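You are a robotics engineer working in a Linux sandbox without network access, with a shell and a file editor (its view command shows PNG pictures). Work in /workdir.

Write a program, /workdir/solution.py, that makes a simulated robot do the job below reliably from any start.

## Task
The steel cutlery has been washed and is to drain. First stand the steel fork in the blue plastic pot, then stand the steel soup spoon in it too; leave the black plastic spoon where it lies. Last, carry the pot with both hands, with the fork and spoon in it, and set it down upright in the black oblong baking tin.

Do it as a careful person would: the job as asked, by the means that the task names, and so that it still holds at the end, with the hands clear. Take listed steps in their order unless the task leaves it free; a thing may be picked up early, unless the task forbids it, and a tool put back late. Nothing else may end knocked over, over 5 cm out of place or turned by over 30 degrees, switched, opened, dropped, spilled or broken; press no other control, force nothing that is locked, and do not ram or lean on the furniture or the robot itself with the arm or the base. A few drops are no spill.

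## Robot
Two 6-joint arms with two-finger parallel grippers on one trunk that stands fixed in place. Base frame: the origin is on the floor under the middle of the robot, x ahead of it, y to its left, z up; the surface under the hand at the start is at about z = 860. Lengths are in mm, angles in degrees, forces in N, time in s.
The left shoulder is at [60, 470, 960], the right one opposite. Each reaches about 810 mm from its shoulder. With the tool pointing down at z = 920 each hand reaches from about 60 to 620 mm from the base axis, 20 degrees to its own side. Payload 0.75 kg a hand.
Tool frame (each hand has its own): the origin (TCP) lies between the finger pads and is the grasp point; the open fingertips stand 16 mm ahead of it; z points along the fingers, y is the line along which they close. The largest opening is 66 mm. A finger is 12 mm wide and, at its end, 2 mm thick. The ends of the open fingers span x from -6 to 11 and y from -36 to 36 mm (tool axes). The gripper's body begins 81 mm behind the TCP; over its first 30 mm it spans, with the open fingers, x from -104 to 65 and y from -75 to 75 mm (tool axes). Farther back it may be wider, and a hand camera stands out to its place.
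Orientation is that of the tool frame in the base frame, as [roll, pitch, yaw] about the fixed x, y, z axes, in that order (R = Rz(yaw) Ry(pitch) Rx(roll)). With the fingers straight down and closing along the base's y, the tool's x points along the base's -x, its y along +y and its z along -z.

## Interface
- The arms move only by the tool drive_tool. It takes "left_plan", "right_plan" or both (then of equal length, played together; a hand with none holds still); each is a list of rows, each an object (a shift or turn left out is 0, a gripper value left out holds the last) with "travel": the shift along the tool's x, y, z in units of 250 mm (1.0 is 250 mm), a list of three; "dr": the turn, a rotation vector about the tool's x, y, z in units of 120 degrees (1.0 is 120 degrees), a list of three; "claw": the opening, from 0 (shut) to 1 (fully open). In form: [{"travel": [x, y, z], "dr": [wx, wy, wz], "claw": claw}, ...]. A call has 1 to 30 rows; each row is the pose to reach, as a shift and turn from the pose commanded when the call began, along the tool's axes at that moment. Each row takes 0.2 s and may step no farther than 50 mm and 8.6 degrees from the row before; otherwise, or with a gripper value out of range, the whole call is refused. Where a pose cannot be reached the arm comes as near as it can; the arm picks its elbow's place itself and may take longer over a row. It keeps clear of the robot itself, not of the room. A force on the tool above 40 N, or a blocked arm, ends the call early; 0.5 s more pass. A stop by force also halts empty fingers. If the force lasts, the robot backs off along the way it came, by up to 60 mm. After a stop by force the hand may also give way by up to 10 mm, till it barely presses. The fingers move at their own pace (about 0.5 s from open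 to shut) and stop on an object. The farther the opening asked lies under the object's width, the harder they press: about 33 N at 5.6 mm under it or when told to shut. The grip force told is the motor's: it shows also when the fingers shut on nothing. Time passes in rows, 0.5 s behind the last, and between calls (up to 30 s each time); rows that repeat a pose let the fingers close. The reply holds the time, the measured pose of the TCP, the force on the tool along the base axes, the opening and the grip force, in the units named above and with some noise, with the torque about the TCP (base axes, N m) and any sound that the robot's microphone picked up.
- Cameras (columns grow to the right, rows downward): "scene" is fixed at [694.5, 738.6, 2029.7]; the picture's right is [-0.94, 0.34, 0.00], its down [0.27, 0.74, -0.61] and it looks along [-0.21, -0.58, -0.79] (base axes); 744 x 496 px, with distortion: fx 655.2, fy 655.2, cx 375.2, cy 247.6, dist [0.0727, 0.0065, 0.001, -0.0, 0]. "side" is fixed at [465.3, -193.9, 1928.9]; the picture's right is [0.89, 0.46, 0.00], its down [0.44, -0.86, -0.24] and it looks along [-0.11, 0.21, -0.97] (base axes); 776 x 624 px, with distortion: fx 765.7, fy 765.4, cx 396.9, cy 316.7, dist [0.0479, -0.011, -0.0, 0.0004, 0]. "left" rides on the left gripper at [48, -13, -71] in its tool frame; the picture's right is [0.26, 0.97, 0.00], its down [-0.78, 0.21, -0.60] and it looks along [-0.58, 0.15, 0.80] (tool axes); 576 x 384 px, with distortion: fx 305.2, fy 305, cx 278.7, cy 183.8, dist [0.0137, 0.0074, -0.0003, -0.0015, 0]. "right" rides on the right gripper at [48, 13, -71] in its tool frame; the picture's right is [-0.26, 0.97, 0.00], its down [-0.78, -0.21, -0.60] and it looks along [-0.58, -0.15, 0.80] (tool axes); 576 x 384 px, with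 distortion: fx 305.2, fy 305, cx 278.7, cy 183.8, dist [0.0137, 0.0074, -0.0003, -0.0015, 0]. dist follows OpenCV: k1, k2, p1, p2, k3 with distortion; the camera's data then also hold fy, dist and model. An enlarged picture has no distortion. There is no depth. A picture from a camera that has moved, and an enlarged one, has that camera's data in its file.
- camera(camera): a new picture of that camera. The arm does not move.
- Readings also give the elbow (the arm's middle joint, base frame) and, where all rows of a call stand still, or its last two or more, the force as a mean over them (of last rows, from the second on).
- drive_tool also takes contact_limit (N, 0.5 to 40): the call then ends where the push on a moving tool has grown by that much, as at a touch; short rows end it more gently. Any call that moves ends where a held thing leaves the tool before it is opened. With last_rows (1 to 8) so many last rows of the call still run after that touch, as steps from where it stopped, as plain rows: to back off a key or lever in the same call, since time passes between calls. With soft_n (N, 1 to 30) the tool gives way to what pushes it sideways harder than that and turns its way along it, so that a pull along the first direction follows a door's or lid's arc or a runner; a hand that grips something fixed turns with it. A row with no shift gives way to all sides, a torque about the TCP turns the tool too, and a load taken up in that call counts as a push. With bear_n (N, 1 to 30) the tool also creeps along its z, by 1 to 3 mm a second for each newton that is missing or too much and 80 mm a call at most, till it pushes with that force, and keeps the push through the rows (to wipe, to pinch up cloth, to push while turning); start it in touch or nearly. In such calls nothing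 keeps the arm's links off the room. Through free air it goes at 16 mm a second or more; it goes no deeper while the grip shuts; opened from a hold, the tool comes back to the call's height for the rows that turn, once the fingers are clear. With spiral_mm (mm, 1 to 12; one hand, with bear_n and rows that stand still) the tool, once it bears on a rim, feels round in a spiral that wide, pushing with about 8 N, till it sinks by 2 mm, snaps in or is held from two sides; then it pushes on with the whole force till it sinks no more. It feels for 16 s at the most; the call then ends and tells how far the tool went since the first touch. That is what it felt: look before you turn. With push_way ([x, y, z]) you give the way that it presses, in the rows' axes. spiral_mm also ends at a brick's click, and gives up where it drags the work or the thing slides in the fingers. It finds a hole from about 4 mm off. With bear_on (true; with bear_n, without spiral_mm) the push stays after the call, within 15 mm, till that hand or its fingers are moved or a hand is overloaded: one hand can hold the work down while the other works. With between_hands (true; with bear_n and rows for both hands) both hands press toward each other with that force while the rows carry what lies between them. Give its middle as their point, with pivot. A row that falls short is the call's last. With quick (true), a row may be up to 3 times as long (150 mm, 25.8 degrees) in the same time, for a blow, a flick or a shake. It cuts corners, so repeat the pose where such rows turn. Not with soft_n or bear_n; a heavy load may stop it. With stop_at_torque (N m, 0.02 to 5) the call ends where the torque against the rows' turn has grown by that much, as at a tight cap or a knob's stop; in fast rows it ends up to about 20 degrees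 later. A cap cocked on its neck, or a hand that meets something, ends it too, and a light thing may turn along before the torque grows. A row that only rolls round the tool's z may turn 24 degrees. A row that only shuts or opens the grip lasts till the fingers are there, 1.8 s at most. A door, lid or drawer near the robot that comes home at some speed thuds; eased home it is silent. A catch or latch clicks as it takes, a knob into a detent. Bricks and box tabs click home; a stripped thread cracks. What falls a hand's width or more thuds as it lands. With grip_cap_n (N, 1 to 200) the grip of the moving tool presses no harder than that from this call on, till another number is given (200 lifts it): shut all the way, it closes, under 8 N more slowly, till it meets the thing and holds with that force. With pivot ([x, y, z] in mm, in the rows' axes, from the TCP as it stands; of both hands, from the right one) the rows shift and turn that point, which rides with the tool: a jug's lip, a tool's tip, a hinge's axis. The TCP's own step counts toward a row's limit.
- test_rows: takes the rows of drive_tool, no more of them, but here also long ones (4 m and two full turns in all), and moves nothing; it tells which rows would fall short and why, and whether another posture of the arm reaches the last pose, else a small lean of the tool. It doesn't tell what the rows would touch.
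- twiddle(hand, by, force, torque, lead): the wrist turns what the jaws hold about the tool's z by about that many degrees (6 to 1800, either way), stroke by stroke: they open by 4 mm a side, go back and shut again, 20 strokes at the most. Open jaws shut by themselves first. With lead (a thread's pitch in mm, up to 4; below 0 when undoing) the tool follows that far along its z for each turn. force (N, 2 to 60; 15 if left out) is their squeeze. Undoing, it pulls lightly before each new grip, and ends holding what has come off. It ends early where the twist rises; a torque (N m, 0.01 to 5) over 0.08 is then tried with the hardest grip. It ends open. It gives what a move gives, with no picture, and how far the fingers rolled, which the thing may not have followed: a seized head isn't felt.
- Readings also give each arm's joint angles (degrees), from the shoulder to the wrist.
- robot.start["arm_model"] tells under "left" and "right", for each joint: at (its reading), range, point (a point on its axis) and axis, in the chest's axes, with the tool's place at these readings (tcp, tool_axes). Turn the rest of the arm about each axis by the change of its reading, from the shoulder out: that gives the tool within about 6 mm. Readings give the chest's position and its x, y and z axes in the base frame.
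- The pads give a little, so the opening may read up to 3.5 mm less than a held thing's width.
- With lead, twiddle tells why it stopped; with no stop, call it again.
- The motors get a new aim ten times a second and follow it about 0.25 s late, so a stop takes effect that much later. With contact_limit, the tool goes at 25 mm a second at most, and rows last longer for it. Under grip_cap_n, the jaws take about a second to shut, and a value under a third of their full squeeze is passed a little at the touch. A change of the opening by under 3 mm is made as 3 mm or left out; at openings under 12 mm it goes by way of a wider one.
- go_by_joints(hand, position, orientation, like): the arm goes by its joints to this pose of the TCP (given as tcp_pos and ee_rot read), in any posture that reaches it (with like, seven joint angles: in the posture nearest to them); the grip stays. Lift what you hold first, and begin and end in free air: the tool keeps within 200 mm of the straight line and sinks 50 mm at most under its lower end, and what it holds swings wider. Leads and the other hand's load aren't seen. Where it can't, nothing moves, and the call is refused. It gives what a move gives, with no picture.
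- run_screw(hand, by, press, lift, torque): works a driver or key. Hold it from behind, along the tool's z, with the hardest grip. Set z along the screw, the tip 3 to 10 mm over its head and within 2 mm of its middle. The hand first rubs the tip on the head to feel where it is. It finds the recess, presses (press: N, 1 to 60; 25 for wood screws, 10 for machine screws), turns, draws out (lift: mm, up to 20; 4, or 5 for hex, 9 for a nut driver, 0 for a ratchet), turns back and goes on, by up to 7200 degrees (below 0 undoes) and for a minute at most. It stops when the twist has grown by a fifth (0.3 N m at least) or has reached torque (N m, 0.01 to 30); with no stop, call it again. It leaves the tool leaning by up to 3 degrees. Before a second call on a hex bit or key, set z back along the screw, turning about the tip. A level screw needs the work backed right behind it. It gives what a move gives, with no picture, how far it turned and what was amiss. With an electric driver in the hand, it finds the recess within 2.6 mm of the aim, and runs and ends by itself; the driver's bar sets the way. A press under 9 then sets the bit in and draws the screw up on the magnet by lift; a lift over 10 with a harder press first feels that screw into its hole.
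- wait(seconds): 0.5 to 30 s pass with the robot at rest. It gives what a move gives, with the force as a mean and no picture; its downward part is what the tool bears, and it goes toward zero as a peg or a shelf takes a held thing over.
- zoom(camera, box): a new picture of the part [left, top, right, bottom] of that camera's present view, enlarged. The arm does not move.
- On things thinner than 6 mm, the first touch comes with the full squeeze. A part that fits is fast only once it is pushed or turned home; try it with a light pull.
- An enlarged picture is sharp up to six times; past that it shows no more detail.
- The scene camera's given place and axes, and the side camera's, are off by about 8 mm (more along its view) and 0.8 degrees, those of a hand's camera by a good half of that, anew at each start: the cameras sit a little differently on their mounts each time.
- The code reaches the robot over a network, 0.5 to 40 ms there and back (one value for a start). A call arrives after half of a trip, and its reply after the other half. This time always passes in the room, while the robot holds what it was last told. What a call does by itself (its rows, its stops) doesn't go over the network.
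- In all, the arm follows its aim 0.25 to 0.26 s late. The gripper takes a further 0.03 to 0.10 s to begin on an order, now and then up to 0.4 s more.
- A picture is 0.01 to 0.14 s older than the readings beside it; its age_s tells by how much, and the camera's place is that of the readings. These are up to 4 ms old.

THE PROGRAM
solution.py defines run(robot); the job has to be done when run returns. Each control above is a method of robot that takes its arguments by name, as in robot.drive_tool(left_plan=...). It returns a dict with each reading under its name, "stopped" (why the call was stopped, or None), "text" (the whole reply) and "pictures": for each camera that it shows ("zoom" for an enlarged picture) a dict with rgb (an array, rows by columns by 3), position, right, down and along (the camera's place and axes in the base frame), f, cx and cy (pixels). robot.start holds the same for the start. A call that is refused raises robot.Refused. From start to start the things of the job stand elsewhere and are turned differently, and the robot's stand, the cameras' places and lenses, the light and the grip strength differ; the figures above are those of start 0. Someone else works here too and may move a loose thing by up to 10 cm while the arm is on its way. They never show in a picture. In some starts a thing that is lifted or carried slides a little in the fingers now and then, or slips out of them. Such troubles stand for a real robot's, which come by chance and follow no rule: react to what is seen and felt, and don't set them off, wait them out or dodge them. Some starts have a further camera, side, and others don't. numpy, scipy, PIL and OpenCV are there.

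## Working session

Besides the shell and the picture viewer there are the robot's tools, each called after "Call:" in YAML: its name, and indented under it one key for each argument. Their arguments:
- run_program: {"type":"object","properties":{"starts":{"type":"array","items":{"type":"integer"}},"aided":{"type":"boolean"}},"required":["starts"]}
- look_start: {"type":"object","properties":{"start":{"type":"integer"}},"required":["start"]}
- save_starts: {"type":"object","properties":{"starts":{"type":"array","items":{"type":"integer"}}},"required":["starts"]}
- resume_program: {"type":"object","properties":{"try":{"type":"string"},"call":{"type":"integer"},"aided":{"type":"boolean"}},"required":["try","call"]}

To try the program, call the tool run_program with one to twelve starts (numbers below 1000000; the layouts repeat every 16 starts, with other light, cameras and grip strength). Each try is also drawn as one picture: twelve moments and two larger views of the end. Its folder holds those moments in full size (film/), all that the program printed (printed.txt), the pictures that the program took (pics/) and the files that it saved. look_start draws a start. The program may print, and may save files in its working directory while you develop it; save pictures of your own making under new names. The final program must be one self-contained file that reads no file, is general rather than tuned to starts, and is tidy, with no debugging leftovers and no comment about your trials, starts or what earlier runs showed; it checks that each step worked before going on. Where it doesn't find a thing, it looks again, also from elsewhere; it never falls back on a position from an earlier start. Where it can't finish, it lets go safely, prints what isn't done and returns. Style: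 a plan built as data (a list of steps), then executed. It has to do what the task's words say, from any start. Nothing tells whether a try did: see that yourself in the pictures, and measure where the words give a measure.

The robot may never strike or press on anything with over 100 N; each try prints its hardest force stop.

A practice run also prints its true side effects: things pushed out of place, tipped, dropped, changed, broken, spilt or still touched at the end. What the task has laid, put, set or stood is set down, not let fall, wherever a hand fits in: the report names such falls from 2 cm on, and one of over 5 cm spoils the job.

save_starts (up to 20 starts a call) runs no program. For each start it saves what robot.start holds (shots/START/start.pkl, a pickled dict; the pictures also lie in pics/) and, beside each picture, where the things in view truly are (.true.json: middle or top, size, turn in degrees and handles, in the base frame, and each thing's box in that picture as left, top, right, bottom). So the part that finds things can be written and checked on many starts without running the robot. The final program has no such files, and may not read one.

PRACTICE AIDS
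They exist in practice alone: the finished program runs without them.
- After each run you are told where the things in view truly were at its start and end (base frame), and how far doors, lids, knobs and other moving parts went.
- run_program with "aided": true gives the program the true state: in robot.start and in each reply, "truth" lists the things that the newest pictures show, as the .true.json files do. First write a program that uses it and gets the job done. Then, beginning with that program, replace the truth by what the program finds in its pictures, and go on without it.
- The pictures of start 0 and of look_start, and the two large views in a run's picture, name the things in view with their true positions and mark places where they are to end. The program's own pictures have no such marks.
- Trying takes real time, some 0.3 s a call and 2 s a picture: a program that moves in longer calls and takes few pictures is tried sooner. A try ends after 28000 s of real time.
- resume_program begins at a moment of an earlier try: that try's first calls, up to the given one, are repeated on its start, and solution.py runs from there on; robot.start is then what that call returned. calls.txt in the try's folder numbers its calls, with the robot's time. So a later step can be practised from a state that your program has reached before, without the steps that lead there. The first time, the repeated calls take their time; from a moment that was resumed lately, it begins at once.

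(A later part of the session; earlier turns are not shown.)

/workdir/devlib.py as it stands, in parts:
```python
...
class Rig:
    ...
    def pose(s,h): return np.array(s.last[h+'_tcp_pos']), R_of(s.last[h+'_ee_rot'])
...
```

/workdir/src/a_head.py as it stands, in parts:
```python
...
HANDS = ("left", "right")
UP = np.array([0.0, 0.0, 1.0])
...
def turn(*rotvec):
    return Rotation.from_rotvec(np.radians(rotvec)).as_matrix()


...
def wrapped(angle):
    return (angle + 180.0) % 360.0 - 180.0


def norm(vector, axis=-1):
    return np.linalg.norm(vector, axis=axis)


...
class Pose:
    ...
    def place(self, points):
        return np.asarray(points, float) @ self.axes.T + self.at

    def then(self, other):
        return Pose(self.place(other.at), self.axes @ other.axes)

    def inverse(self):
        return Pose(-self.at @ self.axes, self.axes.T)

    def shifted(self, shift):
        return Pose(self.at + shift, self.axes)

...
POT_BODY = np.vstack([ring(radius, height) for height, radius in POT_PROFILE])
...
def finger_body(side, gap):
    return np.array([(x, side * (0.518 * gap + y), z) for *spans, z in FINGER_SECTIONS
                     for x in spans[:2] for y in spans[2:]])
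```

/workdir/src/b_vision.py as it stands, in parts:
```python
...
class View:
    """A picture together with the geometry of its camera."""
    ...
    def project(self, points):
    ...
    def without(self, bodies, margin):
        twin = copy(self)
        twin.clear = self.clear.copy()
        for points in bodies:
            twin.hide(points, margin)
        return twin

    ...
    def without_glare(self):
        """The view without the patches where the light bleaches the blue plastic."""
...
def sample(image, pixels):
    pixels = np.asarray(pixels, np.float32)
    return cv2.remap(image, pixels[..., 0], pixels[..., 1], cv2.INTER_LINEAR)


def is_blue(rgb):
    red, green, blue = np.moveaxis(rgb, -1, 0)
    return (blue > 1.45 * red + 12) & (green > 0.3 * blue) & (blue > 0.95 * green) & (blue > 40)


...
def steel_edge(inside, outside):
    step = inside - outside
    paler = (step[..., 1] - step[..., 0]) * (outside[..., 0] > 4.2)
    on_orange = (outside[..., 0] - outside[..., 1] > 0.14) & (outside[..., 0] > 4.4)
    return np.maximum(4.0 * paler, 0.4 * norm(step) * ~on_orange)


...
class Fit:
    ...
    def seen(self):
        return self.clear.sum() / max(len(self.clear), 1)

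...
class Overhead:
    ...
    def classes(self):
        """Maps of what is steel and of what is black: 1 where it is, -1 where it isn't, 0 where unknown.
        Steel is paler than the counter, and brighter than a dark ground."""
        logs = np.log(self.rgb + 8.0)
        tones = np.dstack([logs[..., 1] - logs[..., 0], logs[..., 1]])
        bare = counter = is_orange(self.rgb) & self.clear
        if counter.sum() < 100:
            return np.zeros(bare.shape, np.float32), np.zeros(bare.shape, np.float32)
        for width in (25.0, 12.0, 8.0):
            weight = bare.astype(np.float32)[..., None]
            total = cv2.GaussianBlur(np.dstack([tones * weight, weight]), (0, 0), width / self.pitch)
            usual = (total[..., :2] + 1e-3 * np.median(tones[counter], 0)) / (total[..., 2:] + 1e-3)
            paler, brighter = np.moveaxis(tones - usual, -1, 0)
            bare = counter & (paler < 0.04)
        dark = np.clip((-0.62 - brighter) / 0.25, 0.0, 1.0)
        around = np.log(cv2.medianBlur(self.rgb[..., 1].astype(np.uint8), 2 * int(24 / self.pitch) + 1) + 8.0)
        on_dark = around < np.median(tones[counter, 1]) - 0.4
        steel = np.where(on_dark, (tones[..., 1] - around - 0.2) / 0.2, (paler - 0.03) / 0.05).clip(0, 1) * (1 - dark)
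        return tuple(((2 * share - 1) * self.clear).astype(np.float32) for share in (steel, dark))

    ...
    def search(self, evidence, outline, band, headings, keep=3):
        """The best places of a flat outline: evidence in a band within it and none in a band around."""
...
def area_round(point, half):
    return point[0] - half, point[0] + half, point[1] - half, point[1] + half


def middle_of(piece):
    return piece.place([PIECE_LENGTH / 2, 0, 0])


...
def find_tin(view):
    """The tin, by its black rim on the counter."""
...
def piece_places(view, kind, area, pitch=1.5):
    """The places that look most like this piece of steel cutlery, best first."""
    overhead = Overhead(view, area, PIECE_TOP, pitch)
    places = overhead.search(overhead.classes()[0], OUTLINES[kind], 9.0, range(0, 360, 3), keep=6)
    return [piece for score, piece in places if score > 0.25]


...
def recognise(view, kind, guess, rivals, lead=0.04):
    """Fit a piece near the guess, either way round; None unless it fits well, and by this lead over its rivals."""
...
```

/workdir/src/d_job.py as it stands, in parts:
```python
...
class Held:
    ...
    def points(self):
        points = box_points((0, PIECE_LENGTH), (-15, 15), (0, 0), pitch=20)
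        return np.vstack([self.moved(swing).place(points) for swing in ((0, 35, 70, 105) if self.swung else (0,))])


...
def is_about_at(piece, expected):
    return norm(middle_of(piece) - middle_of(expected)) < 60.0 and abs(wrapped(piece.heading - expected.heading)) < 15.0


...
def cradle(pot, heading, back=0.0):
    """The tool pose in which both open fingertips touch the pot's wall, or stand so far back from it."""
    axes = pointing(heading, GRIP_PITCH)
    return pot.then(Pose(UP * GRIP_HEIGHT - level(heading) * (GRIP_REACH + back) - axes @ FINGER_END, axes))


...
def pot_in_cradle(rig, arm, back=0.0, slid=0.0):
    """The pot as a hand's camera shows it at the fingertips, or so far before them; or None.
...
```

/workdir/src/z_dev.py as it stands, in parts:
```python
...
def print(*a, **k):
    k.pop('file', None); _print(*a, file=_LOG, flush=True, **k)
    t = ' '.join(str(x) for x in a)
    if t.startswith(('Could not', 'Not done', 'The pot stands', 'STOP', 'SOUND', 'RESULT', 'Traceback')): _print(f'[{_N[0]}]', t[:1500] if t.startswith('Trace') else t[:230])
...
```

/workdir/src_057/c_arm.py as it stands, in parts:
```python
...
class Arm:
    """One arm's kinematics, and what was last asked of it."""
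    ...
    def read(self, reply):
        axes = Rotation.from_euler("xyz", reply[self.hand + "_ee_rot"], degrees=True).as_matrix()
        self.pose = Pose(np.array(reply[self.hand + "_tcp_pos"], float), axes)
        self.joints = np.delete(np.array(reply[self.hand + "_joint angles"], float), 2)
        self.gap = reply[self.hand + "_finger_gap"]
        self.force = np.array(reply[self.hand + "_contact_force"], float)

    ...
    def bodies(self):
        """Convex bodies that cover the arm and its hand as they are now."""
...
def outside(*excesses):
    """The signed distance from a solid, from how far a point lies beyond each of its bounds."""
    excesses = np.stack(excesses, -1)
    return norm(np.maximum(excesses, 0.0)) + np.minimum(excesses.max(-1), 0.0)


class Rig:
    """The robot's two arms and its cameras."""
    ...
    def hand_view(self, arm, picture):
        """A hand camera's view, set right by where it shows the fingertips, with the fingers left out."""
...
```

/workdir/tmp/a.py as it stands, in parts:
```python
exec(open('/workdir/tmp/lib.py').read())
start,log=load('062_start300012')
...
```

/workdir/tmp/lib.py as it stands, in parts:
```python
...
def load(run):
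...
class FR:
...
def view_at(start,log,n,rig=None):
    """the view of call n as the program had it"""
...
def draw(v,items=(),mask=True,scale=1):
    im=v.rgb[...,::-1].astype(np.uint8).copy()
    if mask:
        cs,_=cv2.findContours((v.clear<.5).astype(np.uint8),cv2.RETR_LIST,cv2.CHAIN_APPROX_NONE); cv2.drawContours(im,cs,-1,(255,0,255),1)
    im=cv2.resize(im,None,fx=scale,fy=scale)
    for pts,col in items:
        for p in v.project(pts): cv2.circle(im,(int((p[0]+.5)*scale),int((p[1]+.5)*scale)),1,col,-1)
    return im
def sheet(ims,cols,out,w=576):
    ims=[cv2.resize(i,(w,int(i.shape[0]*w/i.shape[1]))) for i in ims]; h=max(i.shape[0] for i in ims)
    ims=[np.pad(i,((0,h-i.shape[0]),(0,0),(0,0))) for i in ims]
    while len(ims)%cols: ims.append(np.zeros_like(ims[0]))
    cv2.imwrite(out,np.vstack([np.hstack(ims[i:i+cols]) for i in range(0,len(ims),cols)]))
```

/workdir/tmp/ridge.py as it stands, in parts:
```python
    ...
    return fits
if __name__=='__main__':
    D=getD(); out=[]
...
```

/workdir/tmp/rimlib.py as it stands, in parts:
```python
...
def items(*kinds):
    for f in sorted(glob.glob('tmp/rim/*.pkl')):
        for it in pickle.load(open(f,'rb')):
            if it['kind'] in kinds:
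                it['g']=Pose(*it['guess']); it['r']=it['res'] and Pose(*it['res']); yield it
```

View /workdir/tmp/a.png

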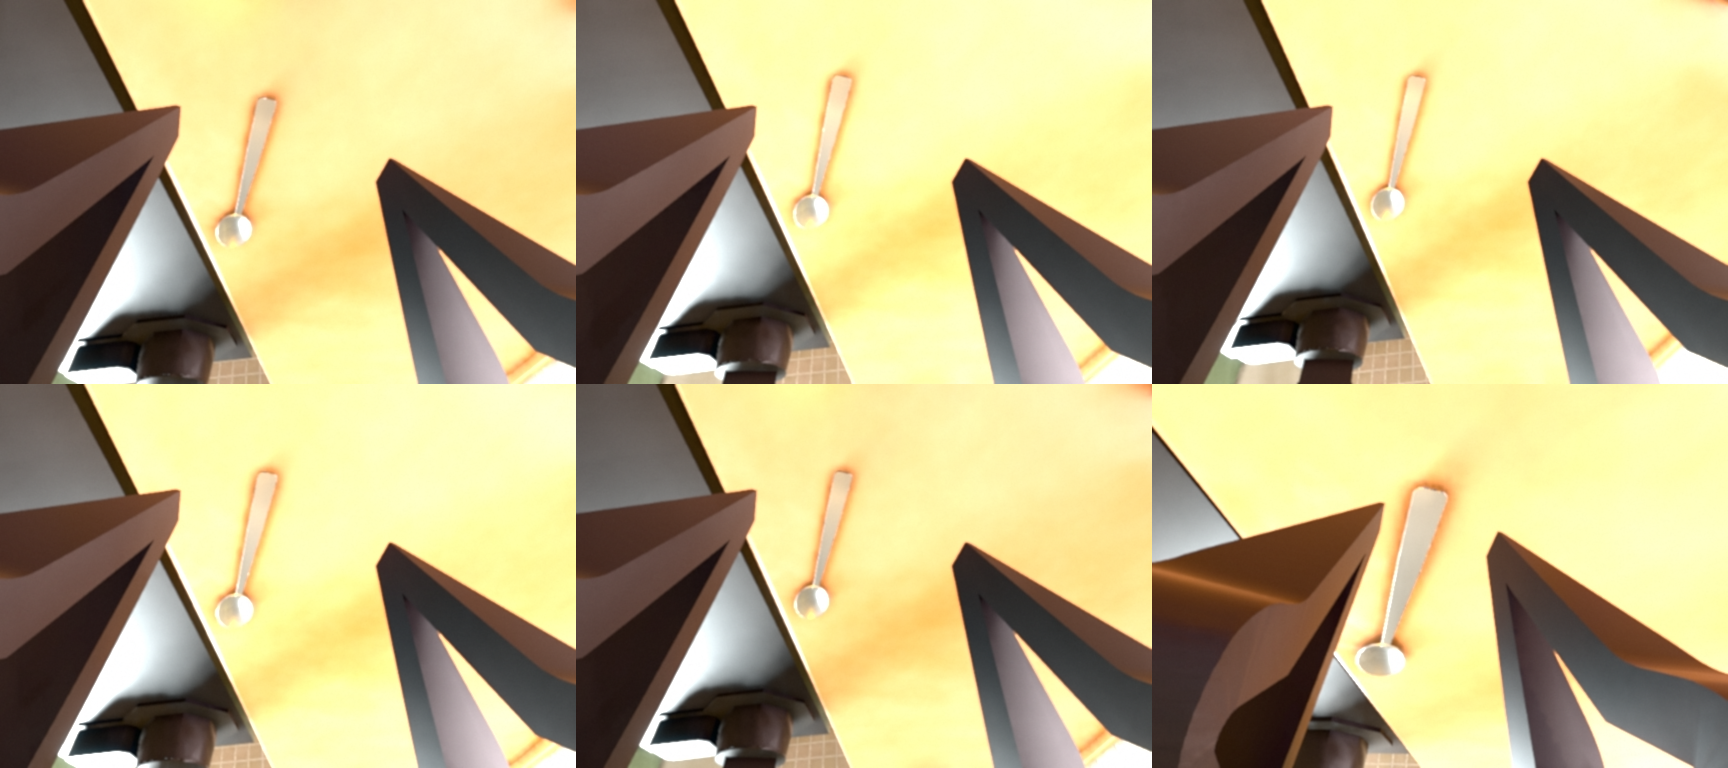

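```bash
cd /workdir && cat tmp/st.py | head -30; cat > tmp/expo.py <<'E'
import glob,os,cv2,numpy as np
R=[]
for d in sorted(glob.glob('/workdir/runs/*')):
    run=os.path.basename(d)
    if int(run[:3])<51: continue
    for cam in ('left','right','scene','side'):
        fs=sorted(glob.glob(f'{d}/pics/*_{cam}.png'))[:5]
        v=[]
        for f in fs:
            im=cv2.imread(f).astype(float); b,g,r=np.moveaxis(im,-1,0)
            v.append((((r>=248)&(g>214)&(b<.85*g)).mean(),((r>=250)&(b<.85*g)).mean(),f))
        if v: R.append((*max(v),run,cam))
R.sort(reverse=True)
for r in R[:30]: print(round(r[0],2),round(r[1],2),r[2][14:])
print(len(R),np.percentile([r[0] for r in R],[50,75,90,95]),np.percentile([r[1] for r in R],[50,75,90,95]))
ims=[];seen=set()
for r in R:
    k=(r[3][4:],r[4])
    if k in seen: continue
    seen.add(k); im=cv2.resize(cv2.imread(r[2]),(450,300)); cv2.putText(im,r[3]+r[4],(5,20),0,.6,(255,0,0),2); ims.append(im)
    if len(ims)==16: break
cv2.imwrite('/workdir/tmp/a.png',np.vstack([np.hstack(ims[i:i+4]) for i in range(0,16,4)]))
E
python3 tmp/expo.py; grep -c "not where it was seen" runs/0{51,52,53,54,55,56,57,58,59,60}*/printed.txt | grep -v ":0"
```

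```text
import re,glob,numpy as np
np.set_printoptions(precision=1,suppress=True,linewidth=190)
R=[]
for f in sorted(glob.glob('/workdir/runs/0[56][0-9]_start*/trace.txt')):
    for blk in open(f).read().split('== ')[1:]:
        if not blk.startswith('take the pot'): continue
        L=re.findall(r'\[(\d+)\] best_of (pot_near|pot_in_cradle) (.*?) \[\] -> (?:<\[(.*?)\]|None)',blk)
        sv=re.search(r'survey  \[\] -> \{pot: <\[(.*?)\]',blk)
        if len(L)<6 or not all(l[3] for l in L): print('short',f[14:-10],[(l[0],l[2]) for l in L][-1:]); continue
        P=np.array([[float(x) for x in l[3].split()] for l in L]); S=[max(float(x.split('/')[1]) for x in l[2].split()) for l in L]
        s=np.array([float(x) for x in sv.group(1).split()])
        for h in (0,1):
            sg=-1 if h==0 else 1
            R.append((f[14:-10],'lr'[h],int(L[h][0]),S[h],S[h+2],S[h+4],sg*(P[h]-P[h+4])[1],sg*(P[h+2]-P[h+4])[1],np.linalg.norm((P[h+4]-s)[:2]),np.linalg.norm((P[4]-P[5])[:2])))
A=np.array([r[3:] for r in R]); print(len(R)); print(np.percentile(A,[0,2,10,50,90,98,100],axis=0).round(2).tolist())
for r in R:
    if min(r[3:6])<.7 or abs(r[6])>12: print(r[:3],np.round(r[3:],2).tolist())
0.37 0.5 057_start161/pics/008_side.png
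0.37 0.43 062_start300012/pics/012_left.png
0.37 0.43 060_start300012/pics/012_left.png
0.37 0.43 061_start300012/pics/012_left.png
0.34 0.44 055_start149/pics/007_scene.png
0.18 0.37 054_start141/pics/009_scene.png
0.13 0.32 060_start300016/pics/008_scene.png
0.12 0.3 055_start156/pics/026_left.png
0.06 0.34 057_start163/pics/019_left.png
0.06 0.43 053_start134/pics/008_scene.png
0.05 0.23 053_start128/pics/024_left.png
0.04 0.09 060_start300015/pics/009_side.png
0.04 0.16 059_start20022/pics/000_side.png
0.04 0.34 052_start117/pics/000_side.png
0.04 0.26 057_start159/pics/026_scene.png
0.03 0.03 060_start300017/pics/209_right.png
0.03 0.2 058_start1006/pics/009_side.png
0.03 0.03 054_start143/pics/255_right.png
0.03 0.03 052_start113/pics/207_right.png
0.03 0.34 053_start130/pics/008_side.png
0.03 0.29 052_start119/pics/072_side.png
0.03 0.28 055_start155/pics/009_side.png
0.02 0.16 051_start100/pics/000_side.png
0.02 0.3 054_start141/pics/050_left.png
0.02 0.17 059_start20022/pics/022_scene.png
0.02 0.08 059_start20020/pics/000_scene.png
0.02 0.08 052_start120/pics/000_side.png
0.02 0.17 056_start5/pics/007_scene.png
0.02 0.41 053_start132/pics/013_left.png
0.02 0.11 053_start124/pics/000_side.png
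488 [0.00034749 0.00305293 0.01070737 0.02125431] [0.01554814 0.13458026 0.2630688  0.33881818]
runs/053_start130/printed.txt:1
runs/054_start141/printed.txt:3
runs/056_start13/printed.txt:5
runs/056_start14/printed.txt:1
runs/056_start2/printed.txt:2
runs/056_start6/printed.txt:4
runs/057_start158/printed.txt:1
runs/060_start300012/printed.txt:3
```

View /workdir/tmp/a.png

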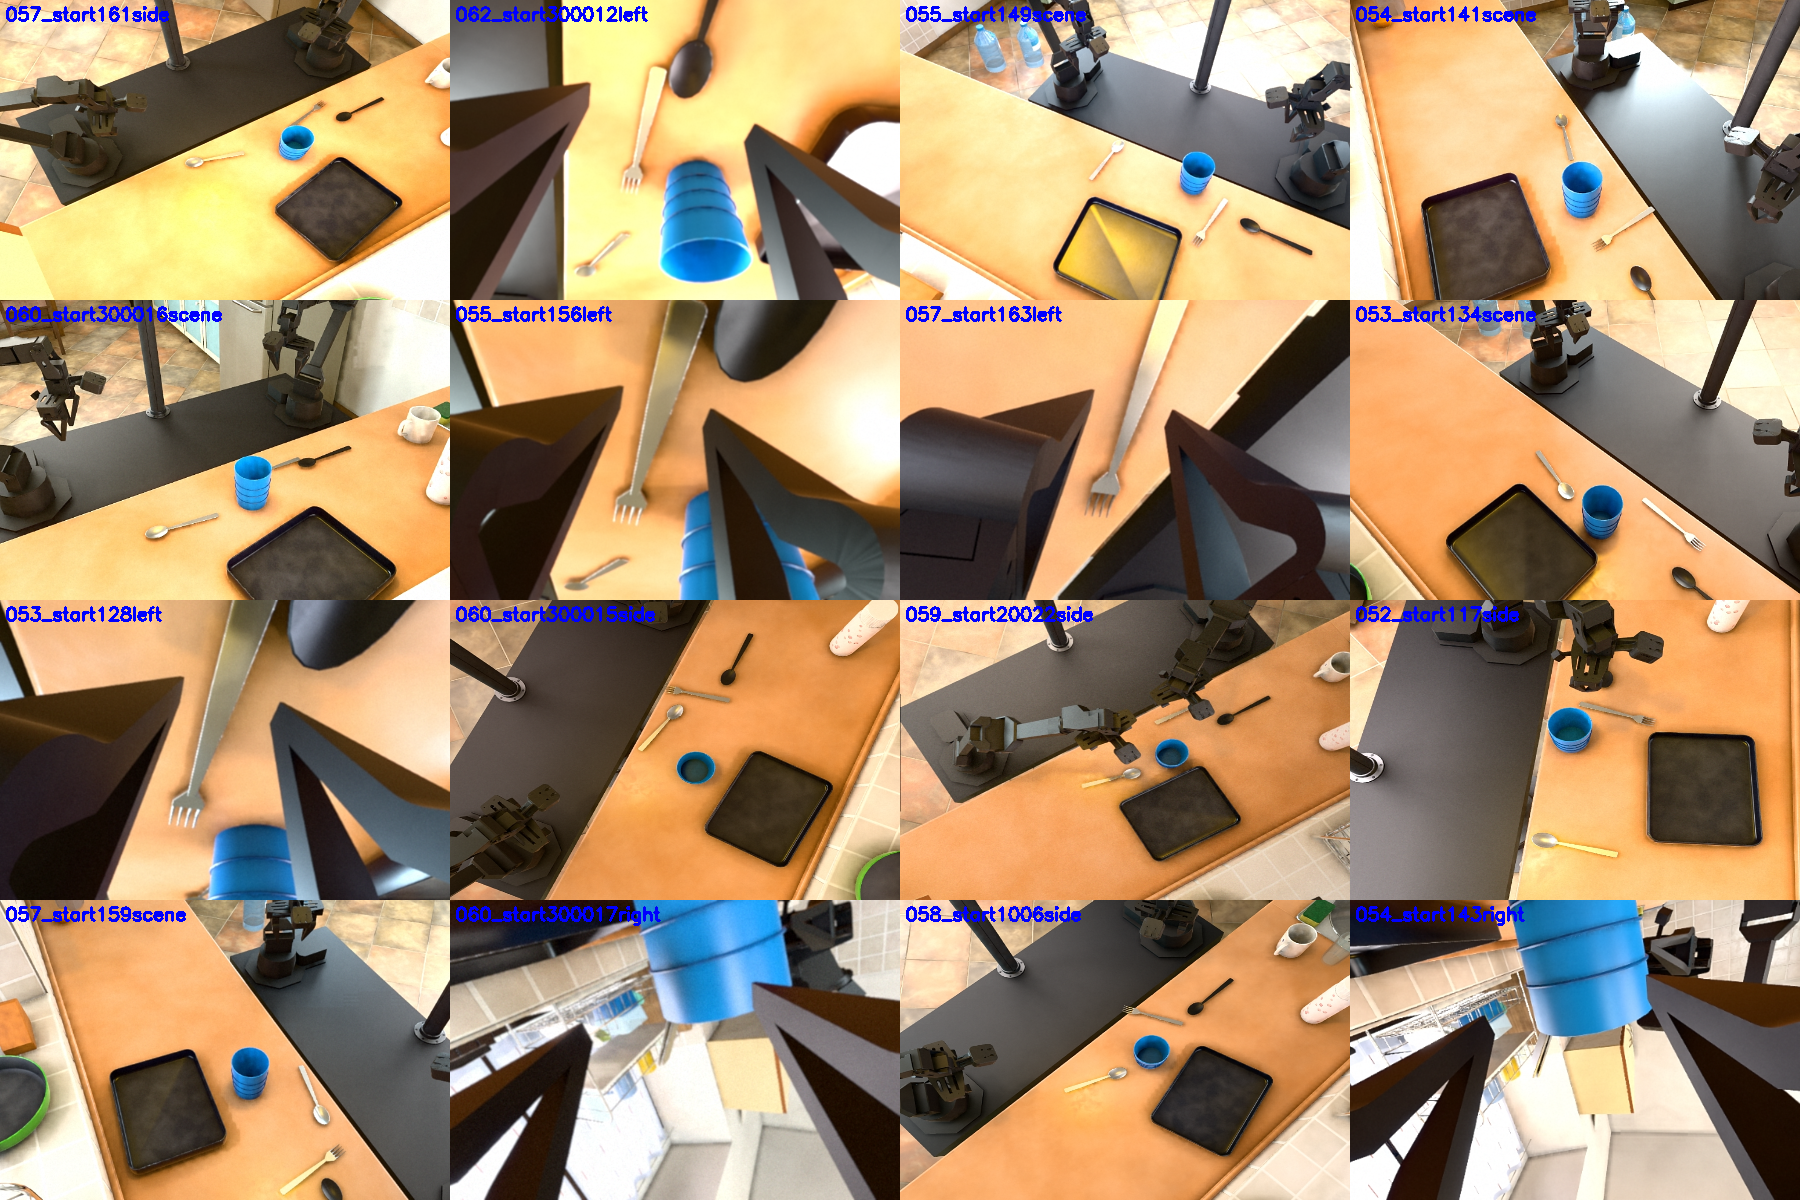

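```bash
cd /workdir && cp -r src src_062 && cat > tmp/mkabove.py <<'E'
exec(open('/workdir/tmp/lib.py').read())
import re
def vec(s): return np.array([float(x) for x in s.split()])
runs=sorted(d for d in os.listdir('runs') if int(d[:3]) in (53,54,55,57,62) and os.path.exists(f'runs/{d}/log.pkl'))
out=[]
for run in runs:
    start,log=pickle.load(open(f'runs/{run}/log.pkl','rb')); log=[None]+log
    files=sorted(glob.glob(f'runs/{run}/pics/*.png'),key=lambda f:int(os.path.basename(f).split('_')[0]))
    files=[f for f in files if not os.path.basename(f).startswith('000_')]
    i=0; fileof={}
    for n,x in enumerate(log):
        if x and isinstance(x[2],dict) and x[2].get('pictures'): fileof[n]=files[i]; i+=1
    def item(n,**k):
        p=dict(list(log[n][2]['pictures'].values())[0]); cam=log[n][1]['camera']
        arms={h:Arm(h,start) for h in HANDS}
        last=next((x[2] for x in log[n:0:-1] if isinstance(x[2],dict) and 'left_tcp_pos' in x[2]),start)
        for a in arms.values(): a.read(last)
        hide=[arms[cam].pose.place(finger_body(s,arms[cam].gap)) for s in (-1,1)] if cam in HANDS else [b for a in arms.values() for b in a.bodies()]
        out.append(dict(run=run,n=n,cam=cam,pic=p,file=fileof[n],hide=hide,**k))
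    for blk in open(f'runs/{run}/trace.txt').read().split('== ')[1:]:
        m=re.match(r'pick up the (\w+)',blk)
        if not m: continue
        kind=m[1]
        s=re.search(r'\[(\d+)\] survey  \[\] -> \{.*?pot: <\[([^\]]*)\].*'+kind+r': <\[([^\]]*)\] h(-?\d+)',blk)
        a=re.search(r'\[(\d+)\] best_of pot_near',blk)
        if not s or not a: continue
        k=dict(kind=kind,pot=vec(s[2]),at=vec(s[3]),h=float(s[4]))
        item(int(a[1]),**k)
        if kind=='fork' and not any(o['run']==run and o['cam'] not in HANDS for o in out):
            for cam in ('scene','side'):
                js=[j for j in range(1,int(s[1])+1) if log[j][0]=='camera' and log[j][1]['camera']==cam]
                if js: item(js[-1],**k)
pickle.dump(out,open('tmp/above.pkl','wb')); print(len(out),sum(o['cam'] in HANDS for o in out))
E
python3 tmp/mkabove.py
cat > tmp/above.py <<'E'
import sys
SRC=sys.argv[1]
exec(open('/workdir/tmp/lib.py').read().replace("f'src/","f'{SRC}/"))
A=pickle.load(open('tmp/above.pkl','rb'))
def av(o,level_):
    p=dict(o['pic']); rgb=cv2.imread(o['file'])[...,::-1].astype(float)
    if level_:
        v=View({**p,'rgb':rgb}); px=v.project(Pose(o['at'],turn(0,0,o['h'])).place([np.linspace([0,y,0],[190,y,0],20) for y in (-35,35)]))
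        g=np.percentile(sample(v.rgb,px)[...,1],70); rgb=rgb*max(level_/g,1)
    p['rgb']=rgb.clip(0,255)
    return View(p).without(o['hide'],10 if o['cam'] in HANDS else 6)
def test(o,lv):
    v=av(o,lv); exp=Pose(o['at'],turn(0,0,o['h'])); kind=o['kind']; pot=Pose(o['pot'])
    if o['cam'] in HANDS:
        v=v.without([pot.place(POT_BODY)],3)
        pl=piece_places(v,kind,area_round(middle_of(exp),170.))
        near=[g for g in pl if norm(middle_of(g)-middle_of(exp))<45 and abs(wrapped(2*(g.heading-exp.heading)))<20]
        r=next((p for p in (recognise(v,kind,g,[],lead=0.) for g in near) if p and is_about_at(p,exp)),None)
        return bool(near),bool(r)
    v=v.without([pot.place(POT_BODY)],2)
    pl=piece_places(v,kind,area_round(middle_of(exp),230.))
    near=[g for g in pl if norm(middle_of(g)-middle_of(exp))<45 and abs(wrapped(2*(g.heading-exp.heading)))<20]
    return bool(near),bool(find_tin(v))
if __name__=='__main__':
    R={}
    for lv in eval(sys.argv[2]):
        S=A if lv==0 else A[::3]
        R[lv]=[(o['run'],o['n'],o['cam'],*test(o,lv)) for o in S]
        for hand in (True,False):
            X=[r for r in R[lv] if (r[2] in HANDS)==hand]; print(SRC,lv,'hand' if hand else 'fixed',len(X),sum(r[3] for r in X),sum(r[4] for r in X),[r[:3] for r in X if not(r[3] and r[4])] if lv==0 else '',flush=True)
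    pickle.dump(R,open(f'tmp/above_{SRC}.pkl','wb'))
E
python3 - <<'E'
p='/workdir/src/b_vision.py'; s=open(p).read()
s=s.replace('''    red, green, blue = np.moveaxis(rgb, -1, 0)
    return (red > 70) & (green < 0.84 * red) & (green > 0.42 * red) & (blue < 0.88 * green)
''','''    """Orange, or the yellow that it turns into where a bright picture cuts off its red."""
    red, green, blue = np.moveaxis(rgb, -1, 0)
    return (red > 70) & ((green < 0.84 * red) | (red > 247)) & (green > 0.42 * red) & (blue < 0.88 * green)
''')
s=s.replace('''        Steel is paler than the counter, and brighter than a dark ground."""''','''        Steel is paler than the counter, bluer where that is bleached, and brighter than a dark ground."""''')
s=s.replace("tones = np.dstack([logs[..., 1] - logs[..., 0], logs[..., 1]])","tones = np.dstack([logs[..., 1] - logs[..., 0], logs[..., 1], logs[..., 2] - logs[..., 1]])")
s=s.replace('''            usual = (total[..., :2] + 1e-3 * np.median(tones[counter], 0)) / (total[..., 2:] + 1e-3)
            paler, brighter = np.moveaxis(tones - usual, -1, 0)
''','''            usual = (total[..., :3] + 1e-3 * np.median(tones[counter], 0)) / (total[..., 3:] + 1e-3)
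            paler, brighter, bluer = np.moveaxis(tones - usual, -1, 0)
            paler = np.where(usual[..., 0] > -0.2, np.maximum(paler, 0.6 * bluer), paler)
''')
open(p,'w').write(s)
E
(timeout 560 python3 tmp/above.py src_062 "(0,225,270)" & timeout 560 python3 tmp/above.py src "(0,225,270)"; wait)
```

```text
269 161
src_062 0 hand 161 157 147 [('054_start136', 76, 'right'), ('054_start141', 80, 'left'), ('055_start148', 53, 'left'), ('055_start148', 89, 'left'), ('055_start148', 167, 'left'), ('055_start148', 250, 'left'), ('055_start148', 328, 'left'), ('055_start148', 408, 'left'), ('055_start148', 487, 'left'), ('057_start158', 109, 'right'), ('057_start167', 81, 'right'), ('062_start300012', 85, 'left'), ('062_start300012', 93, 'left'), ('062_start300012', 100, 'left')]
src_062 0 fixed 108 103 107 [('054_start137', 6, 'scene'), ('054_start141', 7, 'scene'), ('055_start149', 5, 'scene'), ('055_start156', 5, 'scene'), ('057_start161', 6, 'side'), ('057_start168', 5, 'scene')]
src 0 hand 161 160 150 [('054_start136', 76, 'right'), ('054_start141', 80, 'left'), ('055_start148', 53, 'left'), ('055_start148', 89, 'left'), ('055_start148', 167, 'left'), ('055_start148', 250, 'left'), ('055_start148', 328, 'left'), ('055_start148', 408, 'left'), ('055_start148', 487, 'left'), ('057_start158', 109, 'right'), ('057_start167', 81, 'right')]
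src 0 fixed 108 106 107 [('054_start137', 6, 'scene'), ('055_start156', 5, 'scene'), ('057_start168', 5, 'scene')]
src_062 225 hand 55 46 40 
src_062 225 fixed 35 26 34 
src 225 hand 55 55 49 
src 225 fixed 35 31 34 
src_062 270 hand 55 7 2 
src_062 270 fixed 35 2 33 
src 270 hand 55 53 28 
src 270 fixed 35 30 34 
```

```bash
cd /workdir && rm -rf srcb && cp -r src srcb && rm -rf srcc && cp -r src srcc && python3 - <<'E'
for d,g in (('srcb','2.0'),('srcc','3.0')):
    p=f'/workdir/{d}/b_vision.py'; s=open(p).read()
    s=s.replace('''    return np.maximum(4.0 * paler, 0.4 * norm(step) * ~on_orange)
''','''    bluer = (step[..., 2] - step[..., 1]) * (outside[..., 0] > 5.54) * (outside[..., 1] > 5.35)
    return np.max([4.0 * paler, %s * bluer, 0.4 * norm(step) * ~on_orange], 0)
'''%g)
    open(p,'w').write(s)
E
(timeout 560 python3 tmp/above.py srcb "(0,225,270)" & timeout 560 python3 tmp/above.py srcc "(0,225,270)"; wait) | cut -c1-420
```

```text
srcc 0 hand 161 160 150 [('054_start136', 76, 'right'), ('054_start141', 80, 'left'), ('055_start148', 53, 'left'), ('055_start148', 89, 'left'), ('055_start148', 167, 'left'), ('055_start148', 250, 'left'), ('055_start148', 328, 'left'), ('055_start148', 408, 'left'), ('055_start148', 487, 'left'), ('057_start158', 109, 'right'), ('057_start167', 81, 'right')]
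srcc 0 fixed 108 106 107 [('054_start137', 6, 'scene'), ('055_start156', 5, 'scene'), ('057_start168', 5, 'scene')]
srcb 0 hand 161 160 150 [('054_start136', 76, 'right'), ('054_start141', 80, 'left'), ('055_start148', 53, 'left'), ('055_start148', 89, 'left'), ('055_start148', 167, 'left'), ('055_start148', 250, 'left'), ('055_start148', 328, 'left'), ('055_start148', 408, 'left'), ('055_start148', 487, 'left'), ('057_start158', 109, 'right'), ('057_start167', 81, 'right')]
srcb 0 fixed 108 106 107 [('054_start137', 6, 'scene'), ('055_start156', 5, 'scene'), ('057_start168', 5, 'scene')]
srcc 225 hand 55 55 51 
srcc 225 fixed 35 31 34 
srcb 225 hand 55 55 51 
srcb 225 fixed 35 31 34 
srcc 270 hand 55 53 38 
srcc 270 fixed 35 30 34 
srcb 270 hand 55 53 36 
srcb 270 fixed 35 30 34 
```

```bash
cd /workdir && cp srcc/b_vision.py src/b_vision.py && rm -rf srcb srcc && python3 - <<'E'
import sys
sys.argv=['x','src']; __name__='x'
exec(open('/workdir/tmp/above.py').read())
L=[]
for o in A:
    v=av(o,0); px=v.project(Pose(o['at'],turn(0,0,o['h'])).place([np.linspace([0,y,0],[190,y,0],20) for y in (-35,35)]))
    L.append((np.percentile(sample(v.rgb,px)[...,1],70),o['cam'] in HANDS,o['run'],o['n']))
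for h in (True,False): print(h,np.percentile([l[0] for l in L if l[1]==h],[0,2,10,50,90,98,100]))
print(sorted(L)[:8])
E
sed -i 's|rgb=rgb\*max(level_/g,1)|rgb=rgb*(max if level_>180 else min)(level_/g,1)|' tmp/above.py
(timeout 560 python3 tmp/above.py src "(90,)" & timeout 560 python3 tmp/above.py src "(70,)"; wait) | cut -c1-420
```

```text
True [115.7 130.6 145.7 165.8 191.6 249.3 255. ]
False [130.9 131.8 146.1 165.3 190.7 216.9 232.3]
[(np.float32(115.67851), True, '053_start131', 11), (np.float32(127.82148), True, '057_start165', 31), (np.float32(129.59648), True, '062_start103', 70), (np.float32(130.504), True, '053_start131', 67), (np.float32(130.85234), True, '057_start165', 15), (np.float32(130.90157), False, '057_start166', 8), (np.float32(131.00058), False, '062_start166', 8), (np.float32(131.58243), False, '062_start300012', 5)]
src 90 hand 55 54 50 
src 90 fixed 35 35 34 
src 70 hand 55 54 50 
src 70 fixed 35 35 34 
```

```bash
cd /workdir && grep "best_of pot_" runs/062_start300012/trace.txt | tail -58 | cut -c1-130 | head -24
cat > tmp/cradle.py <<'E'
exec(open('/workdir/tmp/lib.py').read())
import re
runs=sorted(d for d in os.listdir('runs') if int(d[:3]) in (55,57,61,62) and os.path.exists(f'runs/{d}/log.pkl'))
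class R0: pass
_b=best_of; last=[]
def best_of(fits,**k):
    fits=list(fits); last[:]=fits; return _b(fits,**k)
out=[]
for run in runs[int(sys.argv[1])::2]:
    start,log=pickle.load(open(f'runs/{run}/log.pkl','rb')); log=[None]+log
    files=sorted(glob.glob(f'runs/{run}/pics/*.png'),key=lambda f:int(os.path.basename(f).split('_')[0]))
    for c,p in start['pictures'].items(): p['rgb']=cv2.imread(f'runs/{run}/pics/000_{c}.png')[...,::-1].copy()
    files=[f for f in files if not os.path.basename(f).startswith('000_')]
    i=0; fileof={}
    for n,x in enumerate(log):
        if x and isinstance(x[2],dict) and x[2].get('pictures'): fileof[n]=files[i]; i+=1
    ns=[int(x) for x in re.findall(r'\[(\d+)\] best_of pot_in_cradle',open(f'runs/{run}/trace.txt').read())]
    if len(ns)<24: continue
    rig=Rig(FR(start))
    for n,back in ((ns[0],10.),(ns[1],10.),(ns[20],0.),(ns[21],0.)):
        cam=log[n][1]['camera']; arm=rig.arms[cam]
        arm.read(next(x[2] for x in log[n:0:-1] if isinstance(x[2],dict) and 'left_tcp_pos' in x[2]))
        rgb=cv2.imread(fileof[n])[...,::-1].astype(float); row=[run,n,cam,back]
        rig.hand_view(arm,{**log[n][2]['pictures'][cam],'rgb':rgb}); rig.mount_errors[cam]=(rig.mount_errors[cam]*5)[:5]
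        ref=None
        for gain in (1,1.35):
            v=rig.hand_view(arm,{**log[n][2]['pictures'][cam],'rgb':(rgb*gain).clip(0,255)})
            for w in (v,v.without_glare()):
                r=R0(); r.look=lambda h:w; p=pot_in_cradle(r,arm,back); ref=ref or p
                f=max(last,key=lambda f:f.support**3*f.seen)
                row.append((f.seen,f.support,np.nan if not(p and ref) else norm(p.place(UP*82)-ref.place(UP*82)),np.nan if not(p and ref) else np.degrees(norm(p.axes[:,2]-ref.axes[:,2]))))
        out.append(row)
pickle.dump(out,open(f'tmp/cradle{sys.argv[1]}.pkl','wb'))
E
(timeout 560 python3 tmp/cradle.py 0 & timeout 560 python3 tmp/cradle.py 1; wait)
cat > tmp/cradlesum.py <<'E'
import pickle,numpy as np
np.set_printoptions(precision=2,suppress=True,linewidth=190)
R=sum((pickle.load(open(f'/workdir/tmp/cradle{i}.pkl','rb')) for i in (0,1)),[])
for k,name in enumerate(('plain','unglare','bright','bright unglare')):
    A=np.array([r[4+k] for r in R]); print(name,len(A),'none',np.isnan(A[:,2]).sum(),'seen',np.percentile(A[:,0],[0,5,50]),'sup',np.percentile(A[:,1],[0,5,20,50]),'pos',np.nanpercentile(A[:,2],[50,90,100]),'ang',np.nanpercentile(A[:,3],[50,90,100]))
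for r in R:
    if '300012' in r[0] or r[4][1]<.68 or r[5][2]>3: print(*r[:4],*[np.array(x) for x in r[4:]])
E
python3 tmp/cradlesum.py
```

```text
   [77] best_of pot_near 0.00/0.00 0.00/0.00 0.00/0.00 [] -> None
   [85] best_of pot_near 0.00/0.00 0.00/0.00 0.00/0.00 [] -> None
   [93] best_of pot_near 0.00/0.00 0.00/0.00 0.00/0.00 [] -> None
   [100] best_of pot_near 0.00/0.00 0.00/0.00 0.00/0.00 [] -> None
   [108] best_of pot_near 0.00/0.00 0.00/0.00 0.00/0.00 [] -> None
   [136] best_of pot_near 0.74/0.96 0.74/0.96 0.74/0.96 [] -> <[386.  176.  853.4] h0 t1.6>
   [182] best_of pot_near 0.37/0.71 0.38/0.18 0.37/0.72 0.27/0.48 0.37/0.69 [] -> <[376.  171.5 859.5] h0 t2.6>
   [183] best_of pot_near 0.59/0.95 0.51/0.67 0.59/0.95 0.51/0.67 0.59/0.95 [] -> <[395.6 178.4 872.3] h-0 t1.9>
   [187] best_of pot_near 0.37/0.63 0.36/0.00 0.37/0.63 0.26/0.41 0.37/0.62 [] -> <[377.8 172.7 860.4] h0 t1.4>
   [188] best_of pot_near 0.44/0.92 0.45/0.88 0.45/0.88 0.38/0.36 0.44/0.77 [] -> <[392.3 179.9 871.8] h0 t3.1>
   [190] best_of pot_in_cradle 0.46/0.53 0.46/0.55 [] -> <[385.4 169.6 863. ] h-70 t7.1>
   [191] best_of pot_in_cradle 0.43/0.94 0.43/0.96 0.43/0.97 [] -> <[392.5 179.5 871.5] h80 t4.0>
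   [199] best_of pot_in_cradle 0.42/0.59 0.42/0.60 [] -> <[385.4 170.  872.7] h-70 t7.3>
   [200] best_of pot_in_cradle 0.38/0.89 0.38/0.95 [] -> <[390.2 181.8 880.5] h80 t6.4>
   [202] best_of pot_in_cradle 0.43/0.59 0.42/0.56 [] -> <[386.6 169.5 879.6] h-70 t8.1>
   [203] best_of pot_in_cradle 0.39/0.85 0.39/0.87 [] -> <[390.6 183.5 888. ] h80 t6.8>
   [205] best_of pot_in_cradle 0.41/0.65 0.41/0.62 [] -> <[380.9 170.7 888.9] h-70 t2.5>
   [206] best_of pot_in_cradle 0.39/0.87 0.38/0.89 [] -> <[390.9 182.5 899.2] h80 t6.3>
   [208] best_of pot_in_cradle 0.41/0.62 0.41/0.58 [] -> <[383.  169.3 906.4] h-70 t5.0>
   [209] best_of pot_in_cradle 0.38/0.93 0.39/0.92 [] -> <[389.9 182.  915.4] h80 t6.0>
   [211] best_of pot_in_cradle 0.39/0.71 0.39/0.71 [] -> <[380.1 166.8 916.6] h-70 t5.3>
   [212] best_of pot_in_cradle 0.38/0.97 0.38/0.95 [] -> <[390.6 180.9 926.3] h80 t5.2>
   [214] best_of pot_in_cradle 0.45/0.58 0.44/0.59 [] -> <[410.5 159.  921.2] h-72 t9.0>
   [215] best_of pot_in_cradle 0.38/0.93 0.38/0.93 [] -> <[414.6 171.6 928.8] h78 t4.3>
plain 124 none 1 seen [0.32 0.36 0.41] sup [0.54 0.72 0.79 0.85] pos [0. 0. 0.] ang [0. 0. 0.]
unglare 124 none 33 seen [0.14 0.17 0.27] sup [0.54 0.61 0.79 0.89] pos [ 1.39  4.7  10.07] ang [1.95 3.93 9.45]
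bright 124 none 9 seen [0.31 0.36 0.42] sup [0.47 0.54 0.66 0.76] pos [0.67 2.91 7.95] ang [0.94 3.49 9.67]
bright unglare 124 none 68 seen [0.16 0.18 0.25] sup [0.42 0.52 0.59 0.75] pos [ 1.72  4.74 12.09] ang [1.73 4.49 6.47]
055_start146 190 right 0.0 [0.39 0.9  0.   0.  ] [0.34 0.59 7.34 5.4 ] [0.38 0.78 0.4  0.52] [0.22 0.86 2.21 1.41]
055_start150 202 right 0.0 [0.36 0.84 0.   0.  ] [0.29 0.79 8.12 4.08] [0.36 0.88 0.73 1.15] [0.27 0.88 0.99 1.02]
055_start156 199 left 0.0 [0.38 0.74 0.   0.  ] [ 0.25  0.7  10.07  3.93] [0.45 0.54  nan  nan] [0.18 0.66  nan  nan]
061_start300012 250 left 10.0 [0.44 0.72 0.   0.  ] [0.29 0.63 7.63 2.45] [0.46 0.52  nan  nan] [0.29 0.54  nan  nan]
061_start300012 251 right 10.0 [0.41 0.88 0.   0.  ] [0.36 0.98 0.36 0.59] [0.41 0.89 0.16 0.12] [0.34 0.85 1.27 1.19]
061_start300012 286 left 0.0 [0.46 0.6  0.   0.  ] [0.28 0.67 0.97 2.38] [0.46 0.47  nan  nan] [0.34 0.42  nan  nan]
061_start300012 287 right 0.0 [0.39 0.84 0.   0.  ] [0.35 0.84 1.1  1.66] [0.39 0.79 1.03 1.54] [ 0.31  0.74 11.15  6.08]
062_start162 203 left 0.0 [0.38 0.84 0.   0.  ] [0.23 0.67 4.7  1.84] [0.38 0.65 0.67 0.74] [0.26 0.63 1.57 0.19]
055_start147 199 left 0.0 [0.44 0.76 0.   0.  ] [0.28 0.91 3.55 3.9 ] [0.47 0.76 7.05 7.21] [0.28 0.61 2.84 2.06]
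055_start151 181 right 10.0 [0.39 0.85 0.   0.  ] [0.27 0.95 3.12 3.74] [0.41 0.74 3.27 3.94] [0.32 0.71 1.66 1.94]
055_start151 220 left 0.0 [0.36 0.78 0.   0.  ] [0.17 0.89 5.86 7.34] [0.36 0.6  0.46 1.53] [0.25 0.55 5.18 2.41]
057_start158 240 left 0.0 [0.38 0.89 0.   0.  ] [0.26 0.9  6.26 8.17] [0.38 0.84 0.07 0.08] [0.19 0.83  nan  nan]
057_start160 217 left 0.0 [0.39 0.87 0.   0.  ] [0.28 0.59 6.24 8.48] [0.39 0.81 1.04 0.95] [0.21 0.62  nan  nan]
057_start162 167 left 10.0 [0.42 0.85 0.   0.  ] [0.29 0.89 3.55 2.81] [0.41 0.79 1.05 1.46] [0.26 0.76 2.63 0.31]
057_start168 214 right 0.0 [0.41 0.92 0.   0.  ] [0.36 0.64 6.87 9.45] [0.41 0.91 0.22 0.4 ] [ 0.35  0.55 10.09  3.44]
061_start300017 332 right 0.0 [0.39 0.71 0.   0.  ] [0.26 0.79 4.02 4.25] [0.43 0.65 6.92 9.45] [0.25 0.57 2.25 4.76]
062_start146 188 left 0.0 [0.42 0.6  0.   0.  ] [0.23 0.59  nan  nan] [0.43 0.54  nan  nan] [0.29 0.53  nan  nan]
062_start146 189 right 0.0 [0.38 0.83 0.   0.  ] [0.31 0.64 6.05 3.12] [0.38 0.73 0.66 1.08] [0.23 0.78  nan  nan]
062_start300012 190 left 10.0 [0.46 0.54  nan  nan] [0.3 0.6 0.  0. ] [0.47 0.52  nan  nan] [0.31 0.49  nan  nan]
062_start300012 191 right 10.0 [0.43 0.97 0.   0.  ] [0.34 0.91 1.13 1.5 ] [0.43 0.96 0.16 0.23] [0.29 0.87 1.54 1.99]
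062_start300012 226 left 0.0 [0.46 0.62 0.   0.  ] [0.26 0.64 0.88 1.26] [0.46 0.57 2.13 1.54] [0.32 0.49  nan  nan]
062_start300012 227 right 0.0 [0.38 0.89 0.   0.  ] [0.28 0.98 1.72 2.97] [0.38 0.82 0.43 0.8 ] [0.27 0.86 1.66 0.48]
```

```bash
cd /workdir && cat > tmp/a.py <<'E'
exec(open('/workdir/tmp/lib.py').read())
start,log=load('062_start300012')
ims=[]
for n,back,h in ((187,30.,'left'),(190,10.,'left'),(226,0.,'left')):
    v,rig=view_at(start,log,n); arm=rig.arms[h]
    exp=arm.pose.then(cradle(Pose(np.zeros(3)),0.,back).inverse())
    for F in (fit_pot,fit_ridged_pot):
        fits=[F(v,exp.shifted(UP*z),(5,5,8,8,8,.01),(12,8,5,3,2,1.5)) for z in (3,-7,-17)]
        print(n,F.__name__,[(round(f.seen,2),round(f.support,2),f.pose.place(UP*82),round(f.pose.tilt,1)) for f in fits])
        f=max(fits,key=lambda f:f.support)
        ims.append(draw(v,[(f.pose.place(f.points[f.edges>0]),(0,255,0)),(f.pose.place(f.points[(f.edges==0)&f.clear]),(0,0,255))],scale=2))
sheet(ims[::2]+ims[1::2],3,'tmp/a.png',640)
E
python3 tmp/a.py
```

```text
187 fit_pot [(np.float64(0.51), np.float64(0.56), array([378.1, 167. , 945. ]), 5.0), (np.float64(0.51), np.float64(0.55), array([377.7, 167.4, 944.9]), 5.2), (np.float64(0.48), np.float64(0.35), array([381.1, 162.8, 926.2]), 6.5)]
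187 fit_ridged_pot [(np.float64(0.56), np.float64(0.57), array([379.4, 171.2, 942.8]), 1.0), (np.float64(0.56), np.float64(0.57), array([379.4, 171.2, 942.8]), 1.0), (np.float64(0.38), np.float64(0.34), array([383.5, 161.8, 909.1]), 10.1)]
190 fit_pot [(np.float64(0.46), np.float64(0.54), array([375.6, 170.9, 944.4]), 7.0), (np.float64(0.46), np.float64(0.55), array([375.5, 171. , 944.4]), 7.0), (np.float64(0.34), np.float64(0.61), array([379.1, 169. , 911.1]), 5.7)]
190 fit_ridged_pot [(np.float64(0.49), np.float64(0.6), array([378.4, 172. , 942.5]), 1.7), (np.float64(0.5), np.float64(0.63), array([378.4, 172. , 942.4]), 1.7), (np.float64(0.34), np.float64(0.45), array([378.8, 169.1, 915.9]), 2.3)]
226 fit_pot [(np.float64(0.46), np.float64(0.58), array([ 502.4,  137.2, 1000.4]), 10.4), (np.float64(0.44), np.float64(0.63), array([ 502. ,  137.6, 1000.1]), 10.5), (np.float64(0.32), np.float64(0.35), array([506.7, 133. , 973.9]), 4.4)]
226 fit_ridged_pot [(np.float64(0.46), np.float64(0.65), array([507.2, 137.3, 998.7]), 1.2), (np.float64(0.46), np.float64(0.67), array([507.2, 137.3, 998.7]), 1.2), (np.float64(0.32), np.float64(0.45), array([506.6, 134.2, 973.4]), 1.7)]
```

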